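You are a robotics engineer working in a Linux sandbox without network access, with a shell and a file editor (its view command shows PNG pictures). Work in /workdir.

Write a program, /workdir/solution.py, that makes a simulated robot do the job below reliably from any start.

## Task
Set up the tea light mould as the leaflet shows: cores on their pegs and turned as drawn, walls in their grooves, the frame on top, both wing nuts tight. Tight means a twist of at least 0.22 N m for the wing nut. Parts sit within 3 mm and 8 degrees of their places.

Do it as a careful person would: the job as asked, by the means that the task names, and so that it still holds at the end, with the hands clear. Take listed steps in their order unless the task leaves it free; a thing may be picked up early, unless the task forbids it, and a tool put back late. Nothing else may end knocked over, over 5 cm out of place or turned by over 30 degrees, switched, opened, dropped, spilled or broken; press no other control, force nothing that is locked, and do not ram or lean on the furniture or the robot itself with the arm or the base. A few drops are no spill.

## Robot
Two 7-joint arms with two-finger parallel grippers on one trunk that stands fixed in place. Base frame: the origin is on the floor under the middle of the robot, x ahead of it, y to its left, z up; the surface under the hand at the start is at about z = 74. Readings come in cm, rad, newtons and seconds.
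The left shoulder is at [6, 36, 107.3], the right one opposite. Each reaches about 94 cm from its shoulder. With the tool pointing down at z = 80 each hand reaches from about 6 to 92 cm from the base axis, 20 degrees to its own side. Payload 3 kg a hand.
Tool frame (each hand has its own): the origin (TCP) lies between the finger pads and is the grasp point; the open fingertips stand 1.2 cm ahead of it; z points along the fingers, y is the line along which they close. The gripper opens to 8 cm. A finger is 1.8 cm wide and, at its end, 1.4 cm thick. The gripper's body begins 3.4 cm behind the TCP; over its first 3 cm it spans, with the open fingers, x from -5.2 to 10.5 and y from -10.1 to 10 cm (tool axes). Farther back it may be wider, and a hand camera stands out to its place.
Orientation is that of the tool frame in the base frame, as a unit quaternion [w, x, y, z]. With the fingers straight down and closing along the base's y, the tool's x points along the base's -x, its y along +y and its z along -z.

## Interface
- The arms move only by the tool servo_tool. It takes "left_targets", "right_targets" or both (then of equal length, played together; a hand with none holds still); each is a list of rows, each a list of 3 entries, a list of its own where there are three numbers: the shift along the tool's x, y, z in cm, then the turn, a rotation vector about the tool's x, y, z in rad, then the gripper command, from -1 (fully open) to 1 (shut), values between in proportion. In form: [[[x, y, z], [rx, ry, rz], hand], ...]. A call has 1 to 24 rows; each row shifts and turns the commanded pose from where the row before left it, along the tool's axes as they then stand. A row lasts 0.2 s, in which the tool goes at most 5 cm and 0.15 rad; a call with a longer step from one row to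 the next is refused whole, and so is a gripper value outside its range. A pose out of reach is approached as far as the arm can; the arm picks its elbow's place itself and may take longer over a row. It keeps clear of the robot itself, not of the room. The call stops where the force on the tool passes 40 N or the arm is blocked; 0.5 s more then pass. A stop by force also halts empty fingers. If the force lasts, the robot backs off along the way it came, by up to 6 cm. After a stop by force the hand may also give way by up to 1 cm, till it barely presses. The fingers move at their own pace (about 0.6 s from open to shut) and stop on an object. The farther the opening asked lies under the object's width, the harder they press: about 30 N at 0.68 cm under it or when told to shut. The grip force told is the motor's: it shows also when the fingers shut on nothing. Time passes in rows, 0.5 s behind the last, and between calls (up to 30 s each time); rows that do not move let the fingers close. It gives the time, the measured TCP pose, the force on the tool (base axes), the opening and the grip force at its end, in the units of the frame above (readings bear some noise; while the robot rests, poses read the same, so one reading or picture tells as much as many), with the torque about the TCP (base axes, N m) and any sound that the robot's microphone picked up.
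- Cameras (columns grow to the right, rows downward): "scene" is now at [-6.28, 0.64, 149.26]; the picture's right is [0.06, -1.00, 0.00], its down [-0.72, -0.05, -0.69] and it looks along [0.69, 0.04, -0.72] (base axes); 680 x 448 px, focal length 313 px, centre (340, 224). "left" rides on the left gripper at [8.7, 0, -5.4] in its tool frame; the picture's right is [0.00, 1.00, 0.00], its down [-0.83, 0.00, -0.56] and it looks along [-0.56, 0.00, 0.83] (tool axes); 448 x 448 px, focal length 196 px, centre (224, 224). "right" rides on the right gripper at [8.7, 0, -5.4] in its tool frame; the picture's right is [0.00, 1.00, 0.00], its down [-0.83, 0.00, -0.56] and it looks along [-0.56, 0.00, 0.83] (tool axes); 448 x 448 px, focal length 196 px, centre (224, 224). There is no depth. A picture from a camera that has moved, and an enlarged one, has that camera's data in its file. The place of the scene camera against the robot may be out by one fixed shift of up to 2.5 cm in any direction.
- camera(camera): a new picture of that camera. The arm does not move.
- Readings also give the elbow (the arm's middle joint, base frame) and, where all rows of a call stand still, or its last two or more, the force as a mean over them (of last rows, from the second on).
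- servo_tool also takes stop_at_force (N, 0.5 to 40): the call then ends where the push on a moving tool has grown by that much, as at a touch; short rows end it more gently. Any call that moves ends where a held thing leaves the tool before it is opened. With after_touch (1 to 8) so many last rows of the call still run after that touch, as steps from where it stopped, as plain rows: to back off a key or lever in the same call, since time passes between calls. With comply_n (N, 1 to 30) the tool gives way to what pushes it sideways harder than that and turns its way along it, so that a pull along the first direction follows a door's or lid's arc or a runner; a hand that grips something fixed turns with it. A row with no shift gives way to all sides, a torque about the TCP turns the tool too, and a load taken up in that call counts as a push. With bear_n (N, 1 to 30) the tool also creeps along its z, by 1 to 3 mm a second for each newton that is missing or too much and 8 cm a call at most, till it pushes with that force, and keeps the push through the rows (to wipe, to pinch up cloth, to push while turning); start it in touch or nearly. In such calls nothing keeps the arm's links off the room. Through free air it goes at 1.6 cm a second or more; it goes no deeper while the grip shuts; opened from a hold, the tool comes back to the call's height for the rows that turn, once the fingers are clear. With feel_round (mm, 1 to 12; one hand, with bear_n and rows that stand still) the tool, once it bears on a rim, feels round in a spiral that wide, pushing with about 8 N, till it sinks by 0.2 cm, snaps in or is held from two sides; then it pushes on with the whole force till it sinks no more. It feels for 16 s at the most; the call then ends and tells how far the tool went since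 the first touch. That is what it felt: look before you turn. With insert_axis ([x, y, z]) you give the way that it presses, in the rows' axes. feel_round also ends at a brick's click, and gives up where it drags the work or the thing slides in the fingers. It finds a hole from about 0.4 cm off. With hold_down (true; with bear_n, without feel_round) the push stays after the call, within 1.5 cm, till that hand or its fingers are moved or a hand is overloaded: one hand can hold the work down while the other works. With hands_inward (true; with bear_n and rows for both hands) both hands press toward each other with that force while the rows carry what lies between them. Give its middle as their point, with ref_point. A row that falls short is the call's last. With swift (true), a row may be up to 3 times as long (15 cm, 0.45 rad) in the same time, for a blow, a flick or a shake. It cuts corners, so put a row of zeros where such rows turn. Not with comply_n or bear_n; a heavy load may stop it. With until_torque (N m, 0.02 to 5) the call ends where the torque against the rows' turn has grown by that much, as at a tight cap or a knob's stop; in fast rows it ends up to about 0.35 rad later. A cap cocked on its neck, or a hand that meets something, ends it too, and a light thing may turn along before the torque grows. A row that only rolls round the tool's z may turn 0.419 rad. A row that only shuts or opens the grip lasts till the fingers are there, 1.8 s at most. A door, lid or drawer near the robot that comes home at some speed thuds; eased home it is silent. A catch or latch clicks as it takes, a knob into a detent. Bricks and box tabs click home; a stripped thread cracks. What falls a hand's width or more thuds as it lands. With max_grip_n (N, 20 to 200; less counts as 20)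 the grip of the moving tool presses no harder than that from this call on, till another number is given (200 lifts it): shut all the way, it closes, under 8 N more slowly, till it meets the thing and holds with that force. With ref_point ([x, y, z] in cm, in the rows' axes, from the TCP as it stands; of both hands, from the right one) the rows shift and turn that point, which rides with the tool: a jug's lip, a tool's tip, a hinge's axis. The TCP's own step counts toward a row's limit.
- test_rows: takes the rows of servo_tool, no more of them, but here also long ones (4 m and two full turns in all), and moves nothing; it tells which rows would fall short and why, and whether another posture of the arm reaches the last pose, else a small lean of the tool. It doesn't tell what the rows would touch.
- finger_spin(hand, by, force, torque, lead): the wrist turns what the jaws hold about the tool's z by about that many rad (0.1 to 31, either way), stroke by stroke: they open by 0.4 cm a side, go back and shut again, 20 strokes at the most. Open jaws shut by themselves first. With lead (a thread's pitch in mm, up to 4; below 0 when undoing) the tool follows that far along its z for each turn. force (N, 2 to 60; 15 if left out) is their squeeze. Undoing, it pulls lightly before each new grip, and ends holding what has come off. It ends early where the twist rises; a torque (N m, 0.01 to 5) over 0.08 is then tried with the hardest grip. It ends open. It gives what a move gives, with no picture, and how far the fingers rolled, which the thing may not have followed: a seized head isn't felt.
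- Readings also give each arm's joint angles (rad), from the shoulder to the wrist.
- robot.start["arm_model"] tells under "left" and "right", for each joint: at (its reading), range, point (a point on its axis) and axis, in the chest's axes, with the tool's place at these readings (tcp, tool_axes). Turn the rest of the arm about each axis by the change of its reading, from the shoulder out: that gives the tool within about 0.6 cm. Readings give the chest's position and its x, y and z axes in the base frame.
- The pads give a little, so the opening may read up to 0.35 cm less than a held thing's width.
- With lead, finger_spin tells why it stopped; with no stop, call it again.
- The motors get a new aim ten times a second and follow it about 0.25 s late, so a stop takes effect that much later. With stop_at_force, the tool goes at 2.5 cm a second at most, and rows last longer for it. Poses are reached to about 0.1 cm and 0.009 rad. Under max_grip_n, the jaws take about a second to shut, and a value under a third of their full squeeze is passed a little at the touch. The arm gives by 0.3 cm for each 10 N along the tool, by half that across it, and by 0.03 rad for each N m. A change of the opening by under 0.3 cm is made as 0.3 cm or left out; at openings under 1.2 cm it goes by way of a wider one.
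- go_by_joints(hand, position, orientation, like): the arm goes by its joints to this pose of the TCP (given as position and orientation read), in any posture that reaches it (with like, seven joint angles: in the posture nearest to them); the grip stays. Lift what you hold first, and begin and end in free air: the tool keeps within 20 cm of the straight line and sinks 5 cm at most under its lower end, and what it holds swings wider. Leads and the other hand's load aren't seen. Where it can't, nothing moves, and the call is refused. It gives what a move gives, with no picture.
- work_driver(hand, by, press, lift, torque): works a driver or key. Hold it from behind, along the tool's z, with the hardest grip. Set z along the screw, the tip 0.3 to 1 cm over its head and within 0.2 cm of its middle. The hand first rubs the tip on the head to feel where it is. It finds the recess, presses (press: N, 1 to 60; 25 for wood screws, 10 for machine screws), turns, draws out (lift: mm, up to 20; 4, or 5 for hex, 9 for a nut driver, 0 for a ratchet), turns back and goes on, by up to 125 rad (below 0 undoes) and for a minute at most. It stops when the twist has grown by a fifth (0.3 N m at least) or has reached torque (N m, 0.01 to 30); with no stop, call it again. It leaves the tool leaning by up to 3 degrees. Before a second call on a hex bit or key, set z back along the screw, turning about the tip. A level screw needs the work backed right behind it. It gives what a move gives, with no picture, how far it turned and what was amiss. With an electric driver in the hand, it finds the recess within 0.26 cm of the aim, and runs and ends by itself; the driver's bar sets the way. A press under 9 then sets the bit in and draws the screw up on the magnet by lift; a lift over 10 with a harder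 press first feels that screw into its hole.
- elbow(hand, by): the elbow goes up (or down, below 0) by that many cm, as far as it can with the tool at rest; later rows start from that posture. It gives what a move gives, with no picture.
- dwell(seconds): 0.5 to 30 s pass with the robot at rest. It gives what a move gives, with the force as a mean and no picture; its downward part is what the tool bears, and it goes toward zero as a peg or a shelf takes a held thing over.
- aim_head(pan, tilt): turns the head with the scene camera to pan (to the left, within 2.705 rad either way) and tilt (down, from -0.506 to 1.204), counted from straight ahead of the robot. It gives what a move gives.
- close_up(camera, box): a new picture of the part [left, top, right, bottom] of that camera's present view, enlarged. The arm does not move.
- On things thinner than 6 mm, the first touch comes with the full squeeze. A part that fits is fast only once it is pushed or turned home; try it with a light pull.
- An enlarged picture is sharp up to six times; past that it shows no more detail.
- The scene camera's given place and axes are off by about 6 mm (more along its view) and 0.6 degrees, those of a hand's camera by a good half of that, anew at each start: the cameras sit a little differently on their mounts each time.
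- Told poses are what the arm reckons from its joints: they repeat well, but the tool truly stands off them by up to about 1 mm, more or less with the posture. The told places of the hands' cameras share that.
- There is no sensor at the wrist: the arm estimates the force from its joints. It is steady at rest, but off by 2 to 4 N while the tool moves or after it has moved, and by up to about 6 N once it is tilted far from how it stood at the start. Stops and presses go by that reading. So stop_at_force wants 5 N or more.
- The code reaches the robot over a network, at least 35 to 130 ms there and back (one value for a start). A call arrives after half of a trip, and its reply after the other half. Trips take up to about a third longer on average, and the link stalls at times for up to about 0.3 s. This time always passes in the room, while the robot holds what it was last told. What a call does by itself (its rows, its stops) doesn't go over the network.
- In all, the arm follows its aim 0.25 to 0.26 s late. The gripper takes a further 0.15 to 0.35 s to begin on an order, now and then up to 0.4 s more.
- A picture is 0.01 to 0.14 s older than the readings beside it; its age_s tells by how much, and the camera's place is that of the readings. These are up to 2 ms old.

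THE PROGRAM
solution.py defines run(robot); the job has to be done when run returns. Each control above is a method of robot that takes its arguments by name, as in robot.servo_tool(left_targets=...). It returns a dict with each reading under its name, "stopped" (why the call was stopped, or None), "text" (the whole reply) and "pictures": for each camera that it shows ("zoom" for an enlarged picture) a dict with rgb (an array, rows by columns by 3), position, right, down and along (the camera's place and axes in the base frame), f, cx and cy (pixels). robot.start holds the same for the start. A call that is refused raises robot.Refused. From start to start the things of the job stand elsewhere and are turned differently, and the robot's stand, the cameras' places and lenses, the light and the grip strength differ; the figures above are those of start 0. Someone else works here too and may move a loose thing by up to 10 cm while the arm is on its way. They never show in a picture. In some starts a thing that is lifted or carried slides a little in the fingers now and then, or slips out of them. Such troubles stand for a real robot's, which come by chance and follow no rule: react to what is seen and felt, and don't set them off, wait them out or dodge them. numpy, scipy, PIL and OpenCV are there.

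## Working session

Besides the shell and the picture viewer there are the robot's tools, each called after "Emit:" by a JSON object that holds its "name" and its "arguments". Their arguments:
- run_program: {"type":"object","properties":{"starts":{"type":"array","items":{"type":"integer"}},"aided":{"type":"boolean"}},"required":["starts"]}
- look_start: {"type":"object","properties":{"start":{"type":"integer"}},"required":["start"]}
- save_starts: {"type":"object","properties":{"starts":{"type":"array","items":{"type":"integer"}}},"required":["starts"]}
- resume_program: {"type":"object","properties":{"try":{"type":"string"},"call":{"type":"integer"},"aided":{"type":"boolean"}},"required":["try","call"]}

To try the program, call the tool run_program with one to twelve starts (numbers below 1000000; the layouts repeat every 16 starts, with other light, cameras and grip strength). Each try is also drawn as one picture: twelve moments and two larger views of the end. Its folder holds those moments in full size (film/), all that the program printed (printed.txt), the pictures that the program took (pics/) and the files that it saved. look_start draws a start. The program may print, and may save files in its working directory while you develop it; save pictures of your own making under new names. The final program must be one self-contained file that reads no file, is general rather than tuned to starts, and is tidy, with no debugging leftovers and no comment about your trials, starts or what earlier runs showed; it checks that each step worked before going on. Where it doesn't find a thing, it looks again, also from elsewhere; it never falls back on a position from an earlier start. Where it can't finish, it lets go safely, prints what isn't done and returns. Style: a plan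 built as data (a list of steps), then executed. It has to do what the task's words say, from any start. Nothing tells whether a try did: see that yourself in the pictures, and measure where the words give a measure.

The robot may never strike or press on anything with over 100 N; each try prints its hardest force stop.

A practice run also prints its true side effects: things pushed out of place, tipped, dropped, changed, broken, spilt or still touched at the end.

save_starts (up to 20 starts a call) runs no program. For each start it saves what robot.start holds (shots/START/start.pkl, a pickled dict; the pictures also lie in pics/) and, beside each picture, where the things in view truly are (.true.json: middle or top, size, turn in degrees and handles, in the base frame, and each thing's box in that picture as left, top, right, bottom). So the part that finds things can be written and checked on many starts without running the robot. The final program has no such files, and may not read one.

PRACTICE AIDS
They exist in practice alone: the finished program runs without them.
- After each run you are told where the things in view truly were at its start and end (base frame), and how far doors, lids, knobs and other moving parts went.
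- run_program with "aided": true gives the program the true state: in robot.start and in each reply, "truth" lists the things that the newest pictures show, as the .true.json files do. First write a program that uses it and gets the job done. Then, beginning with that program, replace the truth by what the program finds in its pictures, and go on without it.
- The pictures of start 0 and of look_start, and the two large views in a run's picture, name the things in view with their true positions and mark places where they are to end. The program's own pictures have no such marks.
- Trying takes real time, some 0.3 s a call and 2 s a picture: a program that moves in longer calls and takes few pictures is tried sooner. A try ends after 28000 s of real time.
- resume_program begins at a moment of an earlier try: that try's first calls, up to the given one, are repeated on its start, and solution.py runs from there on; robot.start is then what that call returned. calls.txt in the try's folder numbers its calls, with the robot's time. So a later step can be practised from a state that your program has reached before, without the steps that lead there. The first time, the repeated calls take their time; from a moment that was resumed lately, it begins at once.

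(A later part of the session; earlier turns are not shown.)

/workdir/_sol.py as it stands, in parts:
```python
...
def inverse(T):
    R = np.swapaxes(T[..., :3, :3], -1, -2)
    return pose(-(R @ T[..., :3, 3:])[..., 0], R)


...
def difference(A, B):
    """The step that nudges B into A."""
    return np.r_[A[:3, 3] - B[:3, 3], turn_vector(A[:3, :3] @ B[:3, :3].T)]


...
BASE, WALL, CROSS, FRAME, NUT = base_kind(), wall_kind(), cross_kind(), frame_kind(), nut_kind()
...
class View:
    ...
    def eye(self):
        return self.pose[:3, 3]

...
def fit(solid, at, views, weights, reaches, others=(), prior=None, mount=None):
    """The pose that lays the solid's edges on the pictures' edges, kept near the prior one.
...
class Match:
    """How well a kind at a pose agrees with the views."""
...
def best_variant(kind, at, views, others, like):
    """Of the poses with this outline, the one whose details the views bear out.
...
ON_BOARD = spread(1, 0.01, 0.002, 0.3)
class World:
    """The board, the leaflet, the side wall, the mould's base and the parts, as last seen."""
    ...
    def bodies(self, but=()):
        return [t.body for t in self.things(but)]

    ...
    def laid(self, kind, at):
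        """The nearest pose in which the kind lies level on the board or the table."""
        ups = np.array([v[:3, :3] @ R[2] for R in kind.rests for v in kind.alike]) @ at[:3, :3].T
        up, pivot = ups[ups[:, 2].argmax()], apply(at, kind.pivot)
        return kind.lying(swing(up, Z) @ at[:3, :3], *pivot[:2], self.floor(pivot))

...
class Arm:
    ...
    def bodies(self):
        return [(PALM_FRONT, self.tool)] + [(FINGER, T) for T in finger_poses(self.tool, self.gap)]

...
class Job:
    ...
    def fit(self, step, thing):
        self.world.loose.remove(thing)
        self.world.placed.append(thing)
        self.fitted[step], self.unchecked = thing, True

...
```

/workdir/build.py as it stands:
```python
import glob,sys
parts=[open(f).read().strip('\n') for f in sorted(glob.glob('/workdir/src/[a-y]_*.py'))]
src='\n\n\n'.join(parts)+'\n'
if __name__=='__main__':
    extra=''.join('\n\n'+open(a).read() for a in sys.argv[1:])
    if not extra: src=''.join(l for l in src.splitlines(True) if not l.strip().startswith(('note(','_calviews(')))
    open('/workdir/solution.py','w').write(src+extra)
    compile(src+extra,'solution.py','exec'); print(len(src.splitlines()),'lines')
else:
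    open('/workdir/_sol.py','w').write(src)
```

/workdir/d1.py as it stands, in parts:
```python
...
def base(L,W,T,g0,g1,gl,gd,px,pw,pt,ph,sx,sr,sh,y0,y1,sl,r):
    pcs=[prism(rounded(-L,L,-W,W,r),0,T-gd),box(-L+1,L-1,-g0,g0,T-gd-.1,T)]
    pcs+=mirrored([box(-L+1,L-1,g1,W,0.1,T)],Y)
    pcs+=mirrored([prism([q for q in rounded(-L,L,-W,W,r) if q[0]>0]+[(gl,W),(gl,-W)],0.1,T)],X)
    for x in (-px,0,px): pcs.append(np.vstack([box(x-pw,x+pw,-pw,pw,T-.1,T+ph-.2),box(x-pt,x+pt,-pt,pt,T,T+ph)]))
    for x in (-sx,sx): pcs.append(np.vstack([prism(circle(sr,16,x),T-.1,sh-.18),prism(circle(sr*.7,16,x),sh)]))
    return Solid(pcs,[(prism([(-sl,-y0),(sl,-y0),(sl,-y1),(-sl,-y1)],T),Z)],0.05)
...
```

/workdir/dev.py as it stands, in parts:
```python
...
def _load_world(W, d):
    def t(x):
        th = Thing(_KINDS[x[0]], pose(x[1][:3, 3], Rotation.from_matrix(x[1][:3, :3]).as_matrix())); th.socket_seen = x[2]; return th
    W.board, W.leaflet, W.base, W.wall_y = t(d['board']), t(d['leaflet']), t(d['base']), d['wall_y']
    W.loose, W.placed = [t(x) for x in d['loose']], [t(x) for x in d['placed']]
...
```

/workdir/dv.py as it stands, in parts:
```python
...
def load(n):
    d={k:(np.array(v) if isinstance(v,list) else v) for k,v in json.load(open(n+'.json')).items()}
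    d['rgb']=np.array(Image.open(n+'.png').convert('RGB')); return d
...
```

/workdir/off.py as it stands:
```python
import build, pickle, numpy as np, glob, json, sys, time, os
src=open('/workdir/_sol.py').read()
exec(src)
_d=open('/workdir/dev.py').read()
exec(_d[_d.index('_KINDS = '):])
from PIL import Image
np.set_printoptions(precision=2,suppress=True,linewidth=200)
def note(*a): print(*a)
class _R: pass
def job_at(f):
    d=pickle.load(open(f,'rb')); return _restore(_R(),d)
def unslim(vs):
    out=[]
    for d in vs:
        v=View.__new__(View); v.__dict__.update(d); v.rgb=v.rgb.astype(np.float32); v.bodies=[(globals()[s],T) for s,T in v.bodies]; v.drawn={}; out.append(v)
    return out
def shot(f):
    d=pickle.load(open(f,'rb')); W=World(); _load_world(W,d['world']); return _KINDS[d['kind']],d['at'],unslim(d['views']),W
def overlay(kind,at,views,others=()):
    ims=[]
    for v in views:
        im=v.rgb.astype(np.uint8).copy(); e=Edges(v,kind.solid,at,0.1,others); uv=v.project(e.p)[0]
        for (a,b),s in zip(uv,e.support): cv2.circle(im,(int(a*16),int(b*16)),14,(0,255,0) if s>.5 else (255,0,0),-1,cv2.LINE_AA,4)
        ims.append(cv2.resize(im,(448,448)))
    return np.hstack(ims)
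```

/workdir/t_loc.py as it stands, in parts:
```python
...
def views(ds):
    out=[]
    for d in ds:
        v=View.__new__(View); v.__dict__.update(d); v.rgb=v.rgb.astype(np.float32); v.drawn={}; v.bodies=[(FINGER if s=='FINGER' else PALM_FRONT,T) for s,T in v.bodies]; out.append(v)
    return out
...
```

```bash
cd /workdir; echo == 208; sed -n '/STEP hexagon/,$p' runs/041_start208/log.txt | head -16 | cut -c1-220; echo == 211; sed -n '/STEP frame/,$p' runs/041_start211/log.txt | head -75 | cut -c1-200
```

```text
== 208
 587 STEP hexagon core on its peg cp 195
 602     o026_loc_hexagon e0.78 c0.80 [ 47.59 -15.88  76.15] moved [ 0.04 -0.01  0.04] up [-0. -0.  1.] off level 0.00
 607   move hexagon core left cost 2.0 w2.93 tilt 0>0 home grasp [0.2  0.35 2.1 ]
 616     o027_tr_hexagon e0.81 c0.68 [ 0.05 -0.11 -0.  ] [ 0. -0. -1.]
 620   gap 2.93 21.2 [-1.4, 0.5, -0.2]
 624     o028_tr_hexagon e0.81 c0.79 [ 0.08 -0.05 -0.07] [ 1.  -0.3 -0.5]
 624   move hexagon core left cost 0.3 w2.93 tilt 0>1 home grasp [0.14 0.43 2.16]
 637   STOP servo_tool stopped in row 20 (left hand): the held thing left the tool; the commanded pose is now the [49.52 -6.59 85.62] [0.23 0.57 0.46 1.98 0.57 0.73 0.06] [27.79, 27.19, 129.99] [-1.9, 0.1, -1.9]
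 637 TROUBLE the hexagon core slipped out of the fingers @ bring shift read_socket travel cross arrives follow stretch check_load call 217
 639   SOUND heard: thud, thud
 680 parts hexa(49.6,-7.0) cros(71.8,-6.5) cros(68.9,-0.4) cros(51.9,45.3) cros(51.6,5.3) clam(55.6,16.1) groo(72.4,-29.9) groo(72.9,41.5) wing(60.6,-19.9) wing(45.6,36.0)
 700     o030_tr_mould e0.87 c0.64 [-0.02  0.02 -0.  ] [ 0.  0. -0.]
 701     o031_tr_heart e0.81 c0.96 [-0.01 -0.02  0.07] [-0.7  1.6  0.2]
 701   check heart core on  e0.81 [ 0.01 -0.01  0.02] 0.06  
 701 STEP hexagon core on its peg cp 239
 711     o032_loc_hexagon e0.27 c0.00 [45.35 -9.88 76.79] moved [-4.3  -2.91  0.64] up [-0.07  0.18  0.98] off level 1.87
== 211
1188 STEP frame on top cp 556
1201     o115_loc_clamp e0.85 c0.76 [43.11  2.96 75.3 ] moved [-0.   -0.06 -0.05] up [ 0. -0.  1.] off level 0.01
1202   move clamp frame left cost 7.5 w1.20 tilt 0>0 home grasp [0.  3.1 1.3]
1206     o116_tr_clamp e0.89 c0.81 [ 0.02 -0.02  0.  ] [ 0. -0.  0.]
1211   gap 1.15 35.7 [-3.1, -0.6, 3.2]
1216     o117_tr_clamp e0.92 c0.81 [0.05 0.05 0.11] [-0.1 -0.2 -0.1]
1216   move clamp frame left cost 1.5 w1.15 tilt 0>0 home grasp [-0.06  3.14  1.2 ]
1219   STOP servo_tool stopped in row 4 (left hand): the held thing left the tool; the commanded pose is now the  [51.8   2.91 85.71] [ 0.5   0.38  0.12  2.17 -0.08  0.59 -0.88] [22.5, 25.81, 133.6] [
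1219 TROUBLE the clamp frame slipped out of the fingers @ bring shift insert travel cross arrives follow stretch check_load call 573
1257 parts clam(54.9,3.0) wing(58.1,-17.2) wing(66.0,29.7)
1276     o119_tr_mould e0.56 c0.64 [ 0.79  0.04 -0.01] [ 0.1 -0.  -0.4]
1277     o120_tr_grooved e0.64 c0.87 [ 0.04 -0.02 -0.07] [ 0.6 -0.2  0.3]
1287   check back wall in i e0.73 [ 0.17 -0.03  0.04] 0.41 BAD o121_fit_grooved.jpg
1300     o122_tr_grooved e0.66 c0.99 [ 0.02  0.03 -0.04] [-0.1  0.6  0.1]
1306   check back wall in i e0.66 [ 0.19 -0.   -0.  ] 0.45 BAD o123_fit_grooved.jpg
1306 TROUBLE the grooved wall is not in its place @ catch_up inspect call 606
1337 parts clam(54.9,3.0) groo(52.8,2.9) wing(58.1,-17.2) wing(66.0,29.7)
1360     o125_tr_mould e0.70 c0.59 [0.14 0.03 0.01] [-0.1 -0.   1.4]
1361     o126_tr_grooved e0.92 c0.95 [ 0.04 -0.    0.03] [ 0.1 -0.3  0.1]
1361   check front wall in  e0.92 [ 0.1  -0.02 -0.  ] 0.17  
1361     o127_tr_cross e0.66 c0.65 [-0.01  0.02 -0.  ] [-0.2 -0.1  0.2]
1361   check second cross w e0.66 [ 0.09 -0.01 -0.08] 0.14  
1361     o128_tr_cross e0.71 c0.65 [-0.    0.07  0.04] [-0.4  0.3 -0.2]
1361   check third cross wa e0.71 [ 0.    0.05 -0.07] 0.09  
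1362     o129_tr_cross e0.40 c0.13 [ 0.02 -0.01 -0.02] [0.1 0.2 0.6]
1362   check first cross wa e0.40 [ 0.12 -0.03 -0.1 ] 0.19 BAD o130_fit_cross.jpg
1368     o131_tr_cross e0.33 c0.33 [0.12 0.05 0.06] [0.3 0.3 0.7]
1368   check first cross wa e0.33 [ 0.23  0.03 -0.02] 0.25 BAD o132_fit_cross.jpg
1368 TROUBLE the cross wall is not in its place @ catch_up inspect call 637
1393 parts clam(54.9,3.0) groo(52.8,2.9) cros(56.2,-6.0) wing(66.0,29.7) wing(58.1,-17.2)
1408     o134_tr_mould e0.70 c0.61 [ 0.02  0.03 -0.  ] [-0.1 -0.   0.1]
1409     o135_tr_grooved e0.88 c0.88 [ 0.   -0.05 -0.01] [ 0.2 -0.1 -0.2]
1409   check front wall in  e0.88 [ 0.1  -0.07 -0.01] 0.22  
1409     o136_tr_cross e0.65 c0.66 [ 0.   -0.05  0.  ] [-0.1 -0.   0.1]
1409   check second cross w e0.65 [ 0.09 -0.06 -0.08] 0.15  
1409     o137_tr_cross e0.70 c0.65 [ 0.   -0.04  0.03] [-0.1 -0.2  0.1]
1409   check third cross wa e0.70 [ 0.    0.02 -0.04] 0.05  
1409     o138_tr_cross e0.72 c0.19 [-0.    0.01  0.03] [-0.  -0.2  0. ]
1409   check fourth cross w e0.72 [ 0.05 -0.01 -0.08] 0.12  
1409 STEP back wall in its groove cp 662
1429     o139_loc_grooved e0.67 c0.97 [52.77  2.94 78.15] moved [-0.    0.02 -0.08] up [ 0.   -0.03  1.  ] off level 1.13
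1446     o140_tr_mould e0.71 c0.65 [ 0.03  0.02 -0.  ] [-0. -0.  0.]
1447     o141_tr_grooved e0.87 c0.89 [ 0.01 -0.01  0.02] [-0.   0.2 -0. ]
1447   check front wall in  e0.87 [ 0.11 -0.08  0.01] 0.23  
1448     o142_tr_cross e0.66 c0.68 [ 0.   -0.02 -0.  ] [-0.1 -0.   0.1]
1448   check second cross w e0.66 [ 0.09 -0.08 -0.08] 0.17  
1448     o143_tr_cross e0.74 c0.68 [ 0.   -0.02  0.  ] [-0.3 -0.   0.1]
1448   check third cross wa e0.74 [ 0.01 -0.01 -0.04] 0.05  
1448     o144_tr_cross e0.72 c0.19 [ 0.   -0.01  0.03] [-0.1  0.1 -0. ]
1448   check fourth cross w e0.72 [ 0.05 -0.01 -0.05] 0.09  
1449     o145_tr_grooved e0.66 c0.88 [0.01 0.01 0.01] [ 0.1 -0.4 -0.1]
1455   check back wall in i e0.66 [ 0.02  0.   -0.04] 0.17 BAD o146_fit_grooved.jpg
1468     o147_tr_grooved e0.67 c0.99 [-0.03 -0.02  0.04] [ 0.   0.2 -0. ]
1475   check back wall in i e0.67 [-0.02 -0.03 -0.01] 0.18 BAD o148_fit_grooved.jpg
1475 TROUBLE the grooved wall is not in its place @ catch_up inspect call 685
1509 parts clam(54.9,3.0) cros(56.2,-6.0) groo(52.8,3.0) wing(58.1,-17.2) wing(66.0,29.7)
1530     o150_tr_mould e0.74 c0.78 [-0.03 -0.01 -0.  ] [ 0.1 -0.  -0.2]
1530     o151_tr_grooved e0.89 c0.98 [-0.02  0.03 -0.03] [ 0.2 -0.5  0.1]
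1530   check front wall in  e0.89 [ 0.09 -0.04 -0.02] 0.20  
1531     o152_tr_cross e0.66 c0.53 [-0.    0.01  0.01] [-0.1  0.1 -0.2]
1531   check second cross w e0.66 [ 0.09 -0.07 -0.08] 0.17  
1531     o153_tr_cross e0.63 c0.51 [-0.    0.01  0.  ] [-0.1  0.2  0.1]
1531   check third cross wa e0.63 [ 0.    0.01 -0.04] 0.06  
1531     o154_tr_cross e0.49 c0.22 [-0.  0.  0.] [-0.2  0.1  0. ]
1531   check fourth cross w e0.49 [ 0.05 -0.01 -0.05] 0.08 BAD o155_fit_cross.jpg
1531 STEP back wall in its groove cp 708
1549     o156_loc_grooved e0.70 c0.98 [52.77  2.97 78.27] moved [-0.02  0.    0.14] up [ 0.   -0.02  1.  ] off level 1.27
1559     o157_tr_mould e0.69 c0.62 [ 0.   -0.   -0.01] [-0.1 -0.   0.1]
1560     o158_tr_grooved e0.85 c0.90 [ 0.04 -0.04  0.05] [-0.3  0.1  0.1]
1560   check front wall in  e0.85 [ 0.13 -0.09  0.03] 0.25  
1560     o159_tr_cross e0.67 c0.67 [ 0.   -0.01 -0.  ] [-0.2 -0.1  0.1]
1560   check second cross w e0.67 [ 0.09 -0.07 -0.08] 0.18  
1560     o160_tr_cross e0.75 c0.67 [ 0.   -0.05  0.03] [-0.1 -0.1  0. ]
1560   check third cross wa e0.75 [ 0.01 -0.04 -0.01] 0.06  
1560     o161_tr_cross e0.74 c0.18 [ 0.   -0.02 -0.01] [-0.1 -0.1  0. ]
```

View /workdir/runs/041_start211/film.png

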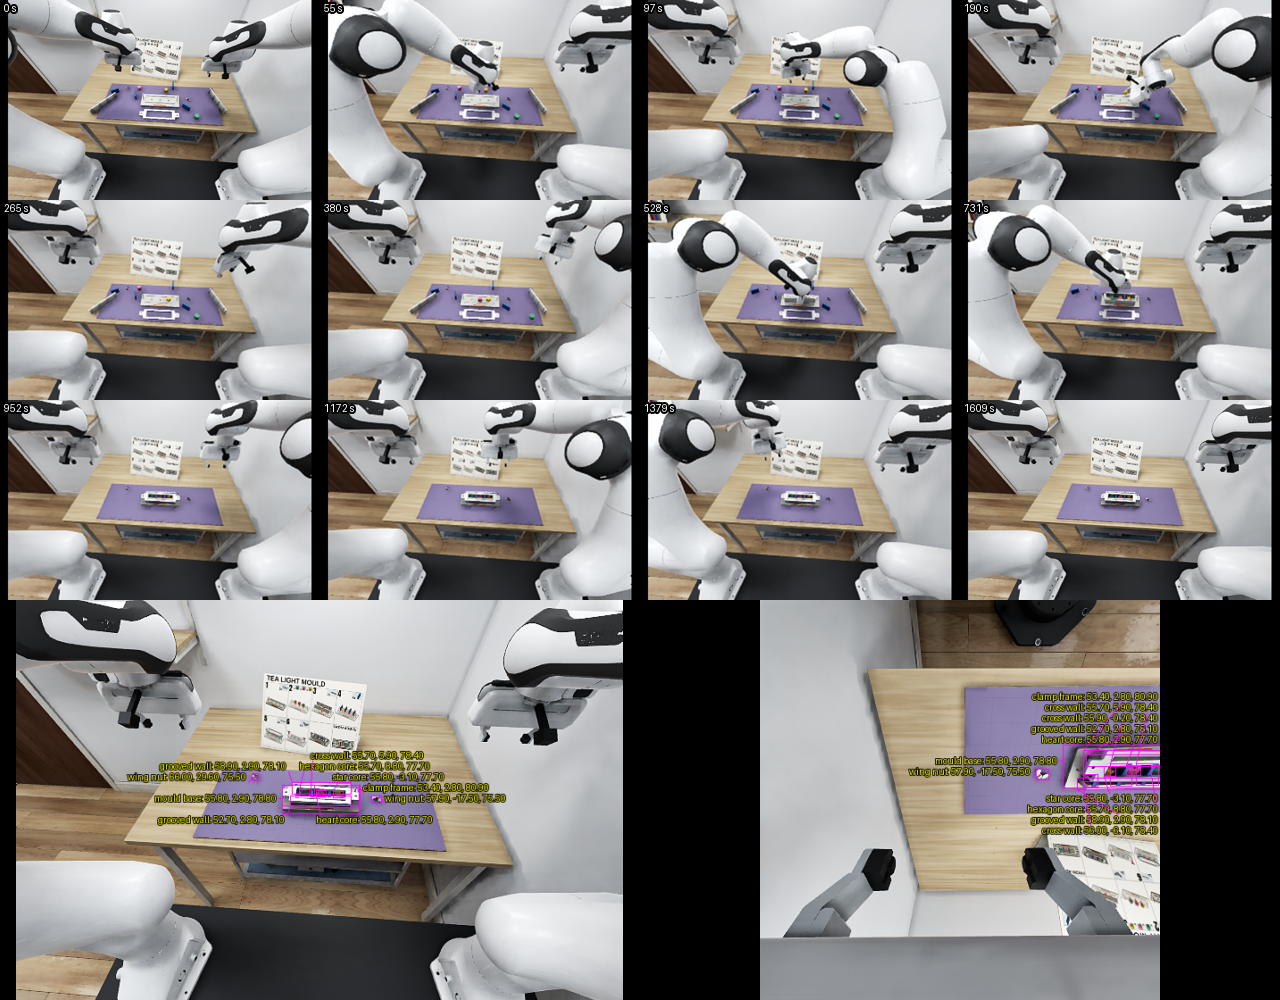

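```bash
cd /workdir && for s in 214 215 223 209; do echo == $s; grep -B4 -A1 TROUBLE runs/041_start$s/log.txt | cut -c1-170 | grep -v "^--" | head -56; done
```

```text
== 214
 154 parts star(64.0,1.1) hear(58.1,26.1) hexa(26.9,-7.5) cros(37.9,-32.0) cros(28.5,-15.0) cros(46.0,40.8) cros(34.1,38.3) clam(36.2,2.4) groo(55.9,-28.0) groo(49.5,35.4
 198 mount left [-0.59 -0.12  0.34 -0.19  0.81 -0.93] base [48.29  3.24 74.83] yaw -87.24
 231 TROUBLE the mould base is not where it was @ catch_up take_stock calibrate call 72
 358 parts star(63.5,1.6) hear(58.1,26.1) hexa(26.0,-7.4) cros(37.9,-32.0) cros(33.0,38.6) cros(28.5,-15.0) cros(45.1,41.7) clam(36.2,2.4) groo(52.2,34.6) groo(50.0,-26.9
 409 mount left [-0.41 -0.13  0.34 -0.19  0.31 -0.49] base [48.29  3.23 74.82] yaw -87.94
 441 TROUBLE the mould base is not where it was @ catch_up take_stock calibrate call 143
 511 parts star(64.6,0.9) hear(58.1,26.1) hexa(27.3,-7.7) cros(28.5,-15.0) cros(38.4,-33.1) cros(33.8,38.7) cros(46.4,40.7) clam(36.2,2.4) groo(49.2,34.9) groo(56.8,-28.3
 548 TROUBLE the mould base is not where it was @ catch_up take_stock calibrate call 184
 595 parts star(64.6,0.9) hear(58.1,26.1) hexa(27.3,-7.7) cros(37.9,-32.0) cros(28.5,-15.0) cros(34.0,37.9) cros(46.4,40.7) clam(36.2,2.4) groo(49.2,34.9) groo(55.5,-28.0
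== 215
 801   gap 1.16 33.2 [-1.7, -0.9, 4.7]
 805     o045_tr_grooved e0.91 c0.97 [0.05 0.04 0.07] [-0.2 -0.1 -0.2]
 805   move grooved wall right cost 0.8 w1.16 tilt 0>0 home grasp [-0.05 -0.03  4.73]
 807   STOP servo_tool stopped in row 5 (right hand): the held thing left the tool; the commanded pose is now the [ 52.05 -18.09  85.2 ] [ 0.24  0.24  0.13  2.42 -0.08  0
 807 TROUBLE the grooved wall slipped out of the fingers @ bring shift insert travel cross arrives follow stretch check_load call 288
 866 parts cros(64.7,21.4) cros(72.3,4.5) cros(75.4,-4.3) cros(72.4,-11.4) clam(44.5,5.3) groo(53.6,-17.3) wing(73.0,14.2) wing(42.5,-29.0)
2519 stroke right h-1.00 came 0.28 stopped in row 3 (right hand): the torque grew by the amount asked; the commanded pose is now the measured one [-0.08, -0.02, 0.35] [[-
2554     o161_tr_mould e0.77 c0.59 [-0.04  0.09 -0.  ] [ 0.  -0.1  0.2]
2555   check first wing nut e0.65 [-0.03  0.03  0.2 ] 1.82  
2555   check second wing nu e0.79 [ 0.   -0.   -0.82] 2.93  
2555 TROUBLE a wing nut is not down on the frame @ catch_up inspect call 937
2566 parts 
== 223
 153 parts star(44.0,-26.5) hear(61.8,43.6) hexa(57.0,-19.6) cros(71.3,2.9) cros(77.8,0.8) cros(73.4,-29.9) cros(73.7,-6.5) clam(49.1,5.3) groo(63.0,-37.2) groo(63.5,-39.
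 198 mount right [ 0.08 -0.16  0.62 -0.34 -0.13 -0.14] base [61.47  4.57 74.83] yaw -91.02
 247 TROUBLE the mould base is not where it was @ catch_up take_stock calibrate call 72
 371 parts star(44.6,-26.4) hear(61.9,43.4) hexa(57.0,-19.6) cros(73.4,-29.9) cros(73.7,-6.5) cros(77.8,0.8) cros(71.3,2.9) clam(49.1,5.3) groo(62.9,-35.5) groo(70.7,30.0
1231     o104_tr_grooved e0.56 c0.69 [ 0.19 -0.08  0.14] [-0.1  0.8  0.1]
1244   check back wall in i e0.62 [ 0.21 -0.18 -0.21] 0.61 BAD o105_fit_grooved.jpg
1252     o106_tr_grooved e0.61 c0.58 [ 0.23 -0.05  0.19] [ 0.   1.3 -0. ]
1257   check back wall in i e0.61 [ 0.19 -0.13  0.16] 0.34 BAD o107_fit_grooved.jpg
1257 TROUBLE the grooved wall is not in its place @ catch_up inspect call 590
1315 parts groo(64.5,4.3) clam(49.7,4.5) wing(54.2,27.8) wing(79.1,-15.2)
1338     o114_tr_cross e0.83 c0.68 [-0.13  0.01  0.43] [-0.8 -1.2 -0.5]
1339   check fourth cross w e0.83 [-0.19 -0.04  0.43] 0.55 BAD o115_fit_cross.jpg
1350     o116_tr_cross e0.82 c0.81 [ 0.05  0.05 -0.  ] [-0.4 -0.5 -0.2]
1350   check fourth cross w e0.82 [-0.13  0.01  0.42] 0.55 BAD o117_fit_cross.jpg
1350 TROUBLE the cross wall is not in its place @ catch_up inspect call 623
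1416 parts groo(64.5,4.3) cros(61.1,-4.5) clam(49.7,4.5) wing(79.1,-15.2) wing(54.2,27.8)
1931     o162_tr_grooved e0.62 c0.82 [-0.02 -0.    0.14] [-0.3  0.9  0.1]
1933   check front wall in  e0.62 [-0.11  0.02  0.1 ] 0.21 BAD o163_fit_grooved.jpg
1940     o164_tr_grooved e0.57 c0.86 [-0.01  0.03  0.06] [-0.7  0.2  0.3]
1941   check front wall in  e0.57 [-0.1   0.05  0.03] 0.23 BAD o165_fit_grooved.jpg
1941 TROUBLE the grooved wall is not in its place @ catch_up inspect call 892
1967 parts groo(58.3,4.8) cros(60.8,-22.5) cros(59.5,37.5) cros(68.3,31.3) cros(62.1,25.5) clam(49.7,4.5) wing(54.2,27.8) wing(79.1,-15.2)
2306 STEP first wing nut on its stud cp 1149
2314     o239_loc_wing e0.63 c0.75 [54.12 27.88 75.55] moved [-0.03  0.08 -0.02] up [-0.  1.  0.] off level 0.00
2328     o240_loc_wing e0.84 c0.74 [ 79.02 -15.52  74.68] moved [-0.11 -0.27  0.  ] up [ 0.28  0.96 -0.01] off level 0.12
2342     o241_loc_wing e0.21 c0.35 [52.4  25.71 75.87] moved [-1.72 -2.17  0.32] up [-0.33  0.85  0.41] off level 1.01
2342 TROUBLE the wing nut is not where it was @ bring examine call 1180
2365 parts wing(79.0,-15.5) wing(47.7,21.7)
== 209
 450     o007_loc_star e0.63 c0.59 [60.3   5.88 76.16] moved [0.26 0.35 0.  ] up [-0.  0.  1.] off level 0.01
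 452   move star core left cost 0.8 w3.16 tilt 0>0 home grasp [ 0.08 -0.12  2.1 ]
 455     o008_tr_star e0.80 c0.67 [0.06 0.01 0.  ] [-0.   0.1  1.9]
 458   gap 0.00 21.5 [0.7, 0.3, -0.1]
 460 TROUBLE the star core was not between the fingers as meant @ bring shift pick call 112
 505 parts star(63.0,13.6) hear(53.0,38.4) hexa(54.3,-33.2) cros(56.0,-12.7) cros(59.0,27.2) cros(33.0,32.0) cros(43.6,-10.7) clam(62.9,46.1) groo(39.9,-24.4) groo(38.1,-
 789     o039_loc_grooved e0.82 c0.84 [ 39.97 -24.41  77.05] moved [0.1  0.03 0.07] up [-0.  0.  1.] off level 0.00
 801     o040_loc_grooved e0.54 c0.66 [ 38.17 -23.45  77.18] moved [ 0.08 -0.14  0.14] up [-0.    0.02  1.  ] off level 0.15
 813     o041_loc_grooved e0.74 c0.86 [ 38.32 -23.17  77.26] moved [0.15 0.28 0.08] up [ 0.01 -0.15  0.99] off level 0.52
 825     o042_loc_grooved e0.58 c0.12 [ 38.15 -23.07  77.13] moved [-0.17  0.1  -0.13] up [ 0.   -0.08  1.  ] off level 0.24
 825 TROUBLE the grooved wall is not where it was @ bring examine call 297
 881 parts cros(56.0,-12.7) cros(59.0,27.2) cros(33.0,32.0) cros(43.6,-10.7) clam(62.9,46.1) groo(40.0,-24.4) groo(38.9,45.0) wing(49.2,50.2) wing(67.4,2.0)
 992     o055_tr_grooved e0.87 c0.97 [ 0.02 -0.11 -0.28] [-0.2  0.9 -0.9]
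 992   check back wall in i e0.87 [ 0.02 -0.11 -0.28] 0.36 BAD o056_fit_grooved.jpg
 997     o057_tr_grooved e0.79 c0.96 [ 0.19 -0.19 -0.25] [-0.2  0.4 -0.1]
 999   check back wall in i e0.79 [ 0.21 -0.3  -0.53] 0.73 BAD o058_fit_grooved.jpg
 999 TROUBLE the grooved wall is not in its place @ catch_up inspect call 385
1052 parts groo(48.3,10.1) cros(59.0,27.2) cros(56.0,-12.7) cros(33.0,32.0) cros(43.6,-10.7) clam(62.9,46.1) groo(38.7,44.5) wing(49.2,50.2) wing(67.4,2.0)
1170     o074_tr_grooved e0.83 c0.98 [0.06 0.   0.17] [ 1.7 -0.4 -1.1]
1176   check front wall in  e0.83 [0.06 0.   0.17] 0.46 BAD o075_fit_grooved.jpg
1186     o076_tr_grooved e0.84 c0.95 [0.07 0.06 0.19] [ 0.1  0.4 -0.1]
1188   check front wall in  e0.84 [0.13 0.06 0.36] 0.70 BAD o077_fit_grooved.jpg
1188 TROUBLE the grooved wall is not in its place @ catch_up inspect call 471
1236 parts groo(54.4,10.4) cros(56.0,-12.7) cros(59.0,27.2) cros(33.0,32.0) cros(43.6,-10.7) clam(62.9,46.1) wing(67.4,2.0) wing(49.2,50.2)
2809 stroke right h-1.00 came 0.19 stopped in row 3 (right hand): the torque grew by the amount asked; the commanded pose is now the measured one [0.03, -0.04, 0.05] [[1.
2843     o189_tr_mould e0.68 c0.61 [ 0.09  0.   -0.  ] [ 0.1  0.1 -1.6]
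2844   check first wing nut e0.80 [-0.01  0.02 -0.86] 1.39  
2844   check second wing nu e0.66 [ 0.01  0.04 -0.08] 1.81  
2844 TROUBLE a wing nut is not down on the frame @ catch_up inspect call 1127
2857 parts 
2866   check second wing nu e0.78 [ 0.02 -0.   -0.73] 1.83  
2866 STEP both wing nuts tight cp 1149
2874     o192_tr_mould e0.79 c0.77 [-0.17 -0.05 -0.01] [-0.   0.1 -1.1]
2874   check second wing nu e0.46 [-0.    0.01 -0.76] 1.37 BAD o193_fit_wing.jpg
2874 TROUBLE the wing nut is not where it was @ tighten straddle call 1155
2884 parts 
2894   check second wing nu e0.80 [-0.03  0.   -0.73] 1.89  
2894 STEP both wing nuts tight cp 1177
2901     o196_tr_mould e0.83 c0.76 [-0.25 -0.04 -0.  ] [ 0.   0.3 -1.2]
2901   check second wing nu e0.45 [-0.01  0.01 -0.76] 1.40 BAD o197_fit_wing.jpg
2901 TROUBLE the wing nut is not where it was @ tighten straddle call 1183
2911 parts 
2923   check second wing nu e0.80 [-0.02  0.01 -0.74] 1.87  
2923 STEP both wing nuts tight cp 1204
2931     o200_tr_mould e0.82 c0.77 [-0.26 -0.07 -0.  ] [ 0.   0.2 -1.2]
2931   check second wing nu e0.45 [-0.01  0.01 -0.77] 1.36 BAD o201_fit_wing.jpg
2931 TROUBLE the wing nut is not where it was @ tighten straddle call 1210
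2939 parts 
```

```bash
cd /workdir && cat cat_im.py; python3 cat_im.py 041_start223 0.7 o105 o107 o115 o163 o165; sed -n '/STEP fourth/,/TROUBLE/p' runs/041_start223/log.txt | head -40 | cut -c1-170
```

```text
import sys,glob
from PIL import Image
d=sys.argv[1]; sc=float(sys.argv[2])
ims=[Image.open(glob.glob('/workdir/runs/%s/%s*.jpg'%(d,f))[0]) for f in sys.argv[3:]]
tiles=[i.crop((x,0,x+448,448)) for i in ims for x in range(0,i.width,448)]
n=min(len(tiles),4); rows=(len(tiles)+n-1)//n; s=int(448*sc)
o=Image.new('RGB',(n*s,rows*s))
for k,t in enumerate(tiles): o.paste(t.resize((s,s),Image.LANCZOS),((k%n)*s,(k//n)*s))
o.save('/tmp/a.png')
1133 STEP fourth cross wall in its grooves cp 540
1143     o094_loc_cross e0.78 c0.90 [77.91  0.78 76.81] moved [ 0.01 -0.03  0.01] up [ 0. -0.  1.] off level 0.01
1156   move cross wall right cost 9.0 w1.00 tilt 15>15 home grasp [0.   1.43 4.23]
1165     o095_tr_cross e0.88 c0.88 [-0.02  0.04 -0.  ] [-0.1 -0.   0.4]
1170   gap 0.90 33.4 [1.1, 1.6, 2.8]
1172     o096_tr_cross e0.86 c0.92 [-0.    0.01  0.05] [-0.3 -0.6  0.1]
1172   move cross wall right cost 5.1 w0.90 tilt 15>15 home grasp [-0.03  1.45  4.17]
1181     o097_tr_cross e0.87 c0.94 [ 0.13  0.06 -0.06] [0.1 0.  1.3]
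1181     o098_tr_mould e0.85 c0.64 [-0.03  0.02 -0.  ] [-0.  -0.1  0.1]
1184     o099_tr_cross e0.86 c0.94 [ 0.03 -0.01  0.02] [-0.1  0.1 -0.2]
1185     o100_tr_mould e0.89 c0.67 [ 0.01 -0.01  0.  ] [-0.  -0.   0.1]
1195 insert 0 0 left 3.64 [1.7, -0.1, 3.0]
1199     o101_tr_cross e0.87 c0.94 [-0.02  0.01  0.03] [-0.  -0.   0.1]
1199     o102_tr_mould e0.87 c0.68 [-0.02  0.01  0.01] [-0.  -0.  -0.2]
1214 insert 0.1 0 left 1.17 [0.8, 2.7, 1.2]
1230     o103_tr_mould e0.65 c0.60 [-0.05 -0.03  0.  ] [0.  0.1 0. ]
1231     o104_tr_grooved e0.56 c0.69 [ 0.19 -0.08  0.14] [-0.1  0.8  0.1]
1244   check back wall in i e0.62 [ 0.21 -0.18 -0.21] 0.61 BAD o105_fit_grooved.jpg
1252     o106_tr_grooved e0.61 c0.58 [ 0.23 -0.05  0.19] [ 0.   1.3 -0. ]
1257   check back wall in i e0.61 [ 0.19 -0.13  0.16] 0.34 BAD o107_fit_grooved.jpg
1257 TROUBLE the grooved wall is not in its place @ catch_up inspect call 590
2212 STEP fourth cross wall in its grooves cp 1073
2219     o216_loc_cross e0.82 c0.83 [68.45 31.21 76.8 ] moved [ 0.14 -0.08 -0.  ] up [ 0. -0.  1.] off level 0.00
2220   move cross wall left cost 5.6 w1.00 tilt 0>0 home grasp [0.   0.   4.15]
2223     o217_tr_cross e0.92 c0.95 [-0.03  0.07 -0.  ] [ 0.  -0.1  0. ]
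2226   gap 0.90 33.4 [0.1, -1.4, -1.2]
2228     o218_tr_cross e0.90 c0.94 [-0.05 -0.02  0.09] [ 0.2 -0.9  0.3]
2228   move cross wall left cost 4.2 w0.90 tilt 0>1 home grasp [0.08 0.03 4.06]
2235     o219_tr_cross e0.89 c0.94 [ 0.03  0.04 -0.  ] [-0.   0.2 -0. ]
2235     o220_tr_mould e0.79 c0.70 [-0.09 -0.02  0.  ] [-0.1 -0.  -0. ]
2238     o221_tr_cross e0.90 c0.93 [ 0.04 -0.04  0.  ] [ 0.  -0.   0.3]
2238     o222_tr_mould e0.83 c0.68 [ 0.02 -0.03 -0.  ] [-0. -0. -0.]
2250 insert 0 0 left 1.21 [-1.4, 0.0, -1.6]
2259     o223_tr_mould e0.79 c0.61 [ 0.09  0.06 -0.01] [ 0.2 -0.  -0. ]
2259     o224_tr_grooved e0.83 c0.94 [-0.07  0.03  0.03] [ 0.1  0.3 -0. ]
2261   check back wall in i e0.83 [ 0.02 -0.05 -0.01] 0.07  
2261     o225_tr_grooved e0.85 c0.99 [ 0.    0.06 -0.09] [0.4 0.1 0.2]
2261   check front wall in  e0.85 [-0.    0.06 -0.11] 0.17  
2261     o226_tr_cross e0.90 c0.94 [ 0.01 -0.06 -0.06] [0.2 0.5 0. ]
2261   check second cross w e0.90 [ 0.04 -0.   -0.09] 0.15  
```

View /tmp/a.png

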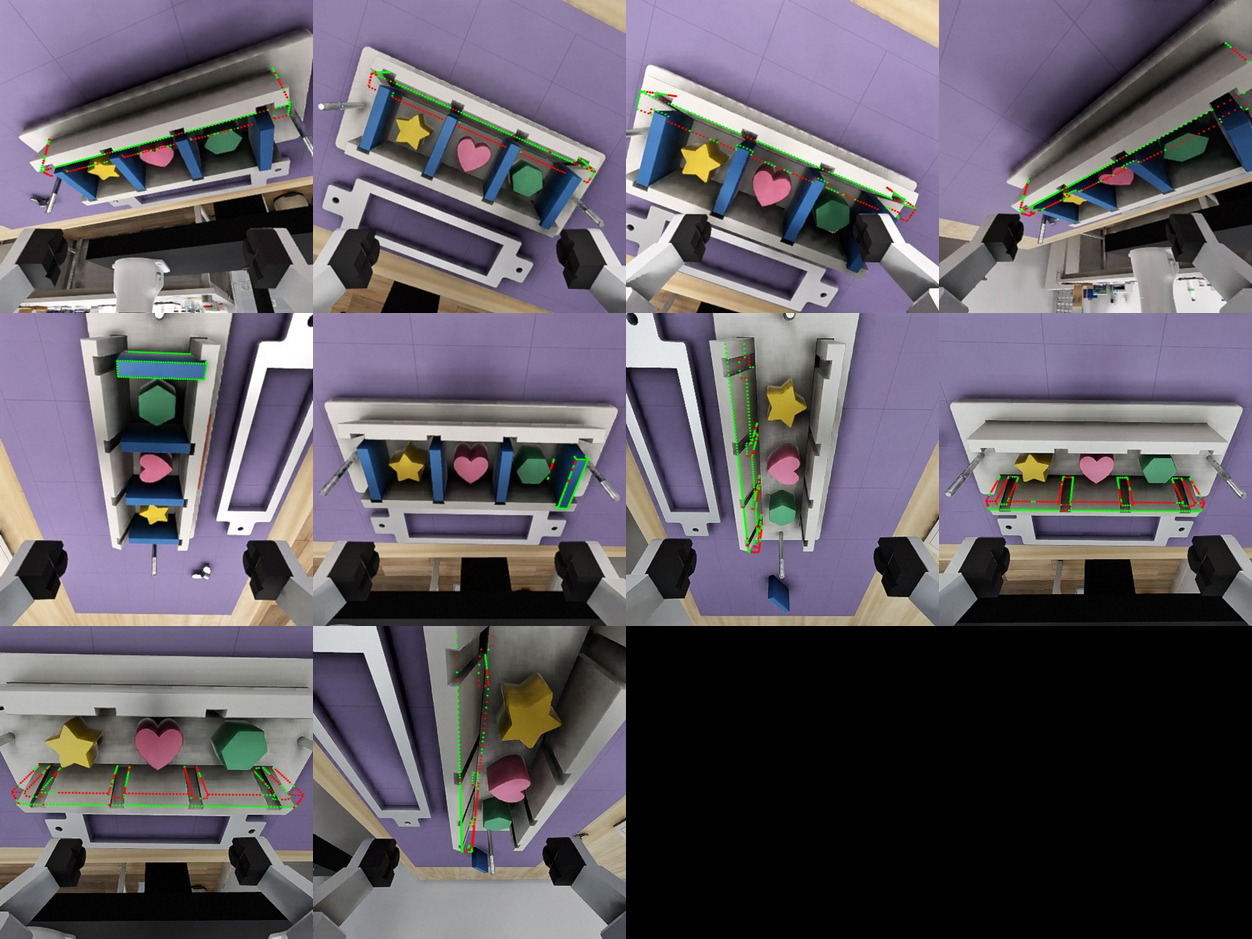

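```bash
cd /workdir && grep -E "stroke" runs/041_start215/log.txt | cut -c1-60 | tail -14; sed -n '/not down/,$p' runs/041_start215/log.txt | cut -c1-130 | grep -v gap; echo; sed -n '/STEP both/,$p' runs/041_start209/log.txt | cut -c1-110 | grep -v "gap" | awk 'NR<6 || !/stroke .* came 3/' | head -40; cat > t_cal.py <<'E'
exec(open("off.py").read())
for f in sorted(glob.glob('runs/041_start2*/cal_*.pkl')):
    d=pickle.load(open(f,'rb')); W=World(); _load_world(W,d['world']); views=unslim(d['views']); base=W.base
    others,at=W.bodies([base]),base.pose; mount=inverse(views[0].told)@views[0].pose
    if not any(s in f for s in ('214','223','210','216')): continue
    at=fit(BASE.plain,at,views,ON_BOARD,(1.2,.8,.5),others); at=best_variant(BASE,at,views,others,base.pose).pose; prior=W.laid(BASE,at); es=[]
    for _ in range(6):
        at,mount=fit(BASE.solid,at,views,ON_BOARD,(0.6,0.4,0.25,0.17,0.12,0.08),others,prior,mount); es.append(Match(BASE,at,views,others).edges)
    print(f[9:],len(views),np.array(es),difference(mount,np.eye(4))*[1,1,1,57,57,57],at[:3,3],'%.1f'%np.degrees(np.arctan2(*at[1::-1,0])),flush=True)
E
timeout 500 python3 t_cal.py
```

```text
2093 stroke left h0.27 came 3.15 None [-0.01, -0.22, -0.19] 
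2119 stroke right h0.22 came 3.15 None [0.12, -0.14, 0.06] [
2148 stroke left h0.22 came 3.15 None [-0.09, -0.13, -0.13] 
2190 stroke right h0.17 came 3.14 None [0.0, -0.29, 0.12] [[
2235 stroke left h0.17 came 3.14 None [0.08, -0.23, -0.06] [
2273 stroke right h0.12 came 3.15 None [0.04, -0.16, 0.14] [
2315 stroke left h0.12 came 3.15 None [0.0, -0.15, -0.1] [[-
2355 stroke right h0.07 came 3.14 None [-0.04, -0.22, 0.15] 
2392 stroke left h0.07 came 3.15 None [-0.01, -0.25, -0.06] 
2437 stroke right h0.02 came 2.21 stopped in row 18 (right h
2484 stroke left h0.02 came 2.16 stopped in row 17 (left han
2519 stroke right h-1.00 came 0.28 stopped in row 3 (right h
2643 stroke left h0.00 came 0.63 stopped in row 6 (left hand
2661 stroke right h0.00 came 0.52 stopped in row 6 (right ha
2555 TROUBLE a wing nut is not down on the frame @ catch_up inspect call 937
2566 parts 
2572     o163_tr_mould e0.78 c0.68 [-0.08  0.04  0.  ] [-0.   0.1 -0.6]
2572   check first wing nut e0.76 [ 0.   -0.01 -0.69] 1.57  
2573   check second wing nu e0.87 [ 0.03  0.01 -0.78] 2.90  
2573 STEP both wing nuts tight cp 958
2581     o164_tr_mould e0.77 c0.72 [ 0.17 -0.05  0.  ] [ 0.1 -0.1  0.9]
2581   check first wing nut e0.84 [-0.01 -0.01 -0.73] 1.54  
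2605     o165_tr_mould e0.80 c0.66 [ 0.04  0.11 -0.  ] [-0.1  0.  -1. ]
2605   check second wing nu e0.82 [ 0.02  0.02 -0.74] 2.88  
2643   STOP servo_tool stopped in row 6 (left hand): the torque grew by the amount asked; the commanded pose is n [56.69 16.77 82.
2643 stroke left h0.00 came 0.63 stopped in row 6 (left hand): the torque grew by the amount asked; the commanded pose is now the 
2661   STOP servo_tool stopped in row 6 (right hand): the torque grew by the amount asked; the commanded pose is  [55.7  -7.07 82.
2661 stroke right h0.00 came 0.52 stopped in row 6 (right hand): the torque grew by the amount asked; the commanded pose is now th
2687     o166_tr_mould e0.74 c0.65 [-0.06  0.01 -0.01] [ 0.   0.  -0.1]
2687   check first wing nut e0.77 [ 0.02  0.   -0.72] 1.81  
2688   check second wing nu e0.83 [ 0.02  0.03 -0.73] 2.97  
2691 END 12 True calls 999 sim 1698.5

2058 STEP both wing nuts tight cp 990
2062     o187_tr_mould e0.85 c0.75 [-0.13  0.   -0.  ] [-0.   0.   0.1]
2063   check second wing nu e0.84 [ 0.02 -0.   -0.13] 2.05  
2080     o188_tr_mould e0.74 c0.65 [0.19 0.26 0.01] [-0.1 -0.3  1.1]
2080   check first wing nut e0.86 [ 0.    0.01 -0.12] 2.03  
2756   STOP servo_tool stopped in row 15 (right hand): the torque grew by the amount asked; the commanded pose
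2756 stroke right h0.02 came 1.90 stopped in row 15 (right hand): the torque grew by the amount asked; the com
2791   STOP servo_tool stopped in row 13 (left hand): the torque grew by the amount asked; the commanded pose 
2791 stroke left h0.02 came 1.69 stopped in row 13 (left hand): the torque grew by the amount asked; the comma
2809   STOP servo_tool stopped in row 3 (right hand): the torque grew by the amount asked; the commanded pose 
2809 stroke right h-1.00 came 0.19 stopped in row 3 (right hand): the torque grew by the amount asked; the com
2843     o189_tr_mould e0.68 c0.61 [ 0.09  0.   -0.  ] [ 0.1  0.1 -1.6]
2844   check first wing nut e0.80 [-0.01  0.02 -0.86] 1.39  
2844   check second wing nu e0.66 [ 0.01  0.04 -0.08] 1.81  
2844 TROUBLE a wing nut is not down on the frame @ catch_up inspect call 1127
2857 parts 
2865     o191_tr_mould e0.68 c0.67 [-0.03  0.13 -0.01] [-0.  0.  1.]
2866   check first wing nut e0.85 [ 0.03  0.02 -0.75] 1.36  
2866   check second wing nu e0.78 [ 0.02 -0.   -0.73] 1.83  
2866 STEP both wing nuts tight cp 1149
2874     o192_tr_mould e0.79 c0.77 [-0.17 -0.05 -0.01] [-0.   0.1 -1.1]
2874   check second wing nu e0.46 [-0.    0.01 -0.76] 1.37 BAD o193_fit_wing.jpg
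2874 TROUBLE the wing nut is not where it was @ tighten straddle call 1155
2884 parts 
2893     o195_tr_mould e0.76 c0.65 [ 0.2   0.06 -0.01] [ 0.  -0.1  1.1]
2893   check first wing nut e0.89 [-0.02  0.03 -0.72] 1.33  
2894   check second wing nu e0.80 [-0.03  0.   -0.73] 1.89  
2894 STEP both wing nuts tight cp 1177
2901     o196_tr_mould e0.83 c0.76 [-0.25 -0.04 -0.  ] [ 0.   0.3 -1.2]
2901   check second wing nu e0.45 [-0.01  0.01 -0.76] 1.40 BAD o197_fit_wing.jpg
2901 TROUBLE the wing nut is not where it was @ tighten straddle call 1183
2911 parts 
2922     o199_tr_mould e0.76 c0.65 [ 0.19  0.05 -0.  ] [-0.  -0.1  1.2]
2922   check first wing nut e0.87 [-0.03  0.03 -0.71] 1.32  
2923   check second wing nu e0.80 [-0.02  0.01 -0.74] 1.87  
2923 STEP both wing nuts tight cp 1204
2931     o200_tr_mould e0.82 c0.77 [-0.26 -0.07 -0.  ] [ 0.   0.2 -1.2]
2931   check second wing nu e0.45 [-0.01  0.01 -0.77] 1.36 BAD o201_fit_wing.jpg
2931 TROUBLE the wing nut is not where it was @ tighten straddle call 1210
2939 parts 
start210/cal_left_45.pkl 10 [0.92 0.92 0.92 0.92 0.92 0.92] [-0.06 -0.32  0.29 -0.05 -0.09 -0.15] [51.59  0.65 74.8 ] -89.6
start210/cal_right_72.pkl 10 [0.87 0.87 0.87 0.87 0.87 0.87] [ 0.12  0.19 -0.28  0.05 -0.18  0.55] [51.46  0.75 74.83] -89.5
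start214/cal_left_114.pkl 10 [0.9 0.9 0.9 0.9 0.9 0.9] [-0.41 -0.13  0.34 -0.19  0.32 -0.51] [48.29  3.23 74.82] -87.9
start214/cal_left_226.pkl 10 [0.83 0.83 0.83 0.83 0.83 0.83] [-0.46 -0.19  0.33 -0.28  0.36 -0.29] [48.28  3.23 74.82] -88.1
start214/cal_left_44.pkl 10 [0.85 0.85 0.85 0.85 0.85 0.85] [-0.59 -0.12  0.34 -0.19  0.82 -0.93] [48.3   3.24 74.83] -87.2
start214/cal_right_143.pkl 10 [0.45 0.87 0.87 0.87 0.87 0.87] [ 0.5   0.3  -0.08 -0.25  0.31  0.3 ] [48.38  3.27 74.84] -89.5
start214/cal_right_184.pkl 10 [0.52 0.51 0.52 0.51 0.52 0.9 ] [ 0.37  0.29 -0.05 -0.24  0.62 -0.04] [48.36  3.26 74.79] -89.0
start214/cal_right_256.pkl 10 [0.52 0.89 0.89 0.89 0.89 0.89] [ 0.42  0.32 -0.08 -0.2   0.51 -0.07] [48.36  3.25 74.82] -89.0
start214/cal_right_72.pkl 10 [0.53 0.91 0.91 0.91 0.91 0.91] [ 0.31  0.33 -0.09 -0.19  0.76 -0.17] [48.36  3.26 74.82] -88.9
start216/cal_left_73.pkl 10 [0.89 0.89 0.89 0.89 0.89 0.89] [-0.04 -0.26  0.25 -0.4   0.25  0.42] [52.88  4.33 74.8 ] -93.3
start216/cal_right_45.pkl 10 [0.88 0.88 0.88 0.88 0.88 0.88] [ 0.08 -0.1   0.67  0.14 -0.3   0.06] [52.8   4.32 74.84] -93.1
start223/cal_left_112.pkl 10 [0.91 0.91 0.91 0.91 0.91 0.91] [-0.39  0.29  0.79 -0.23  0.31  0.05] [61.57  4.39 74.81] -91.0
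start223/cal_left_72.pkl 10 [0.47 0.48 0.51 0.51 0.51 0.51] [ 0.11 -0.22  0.5  -0.47 -1.11  2.43] [61.24  4.72 74.8 ] -93.8
start223/cal_right_143.pkl 10 [0.89 0.89 0.89 0.89 0.89 0.89] [ 0.23 -0.16  0.65 -0.33 -0.47  0.19] [61.48  4.56 74.81] -91.5
start223/cal_right_43.pkl 10 [0.88 0.88 0.88 0.88 0.88 0.88] [ 0.08 -0.16  0.62 -0.33 -0.13 -0.14] [61.47  4.57 74.83] -91.0
```

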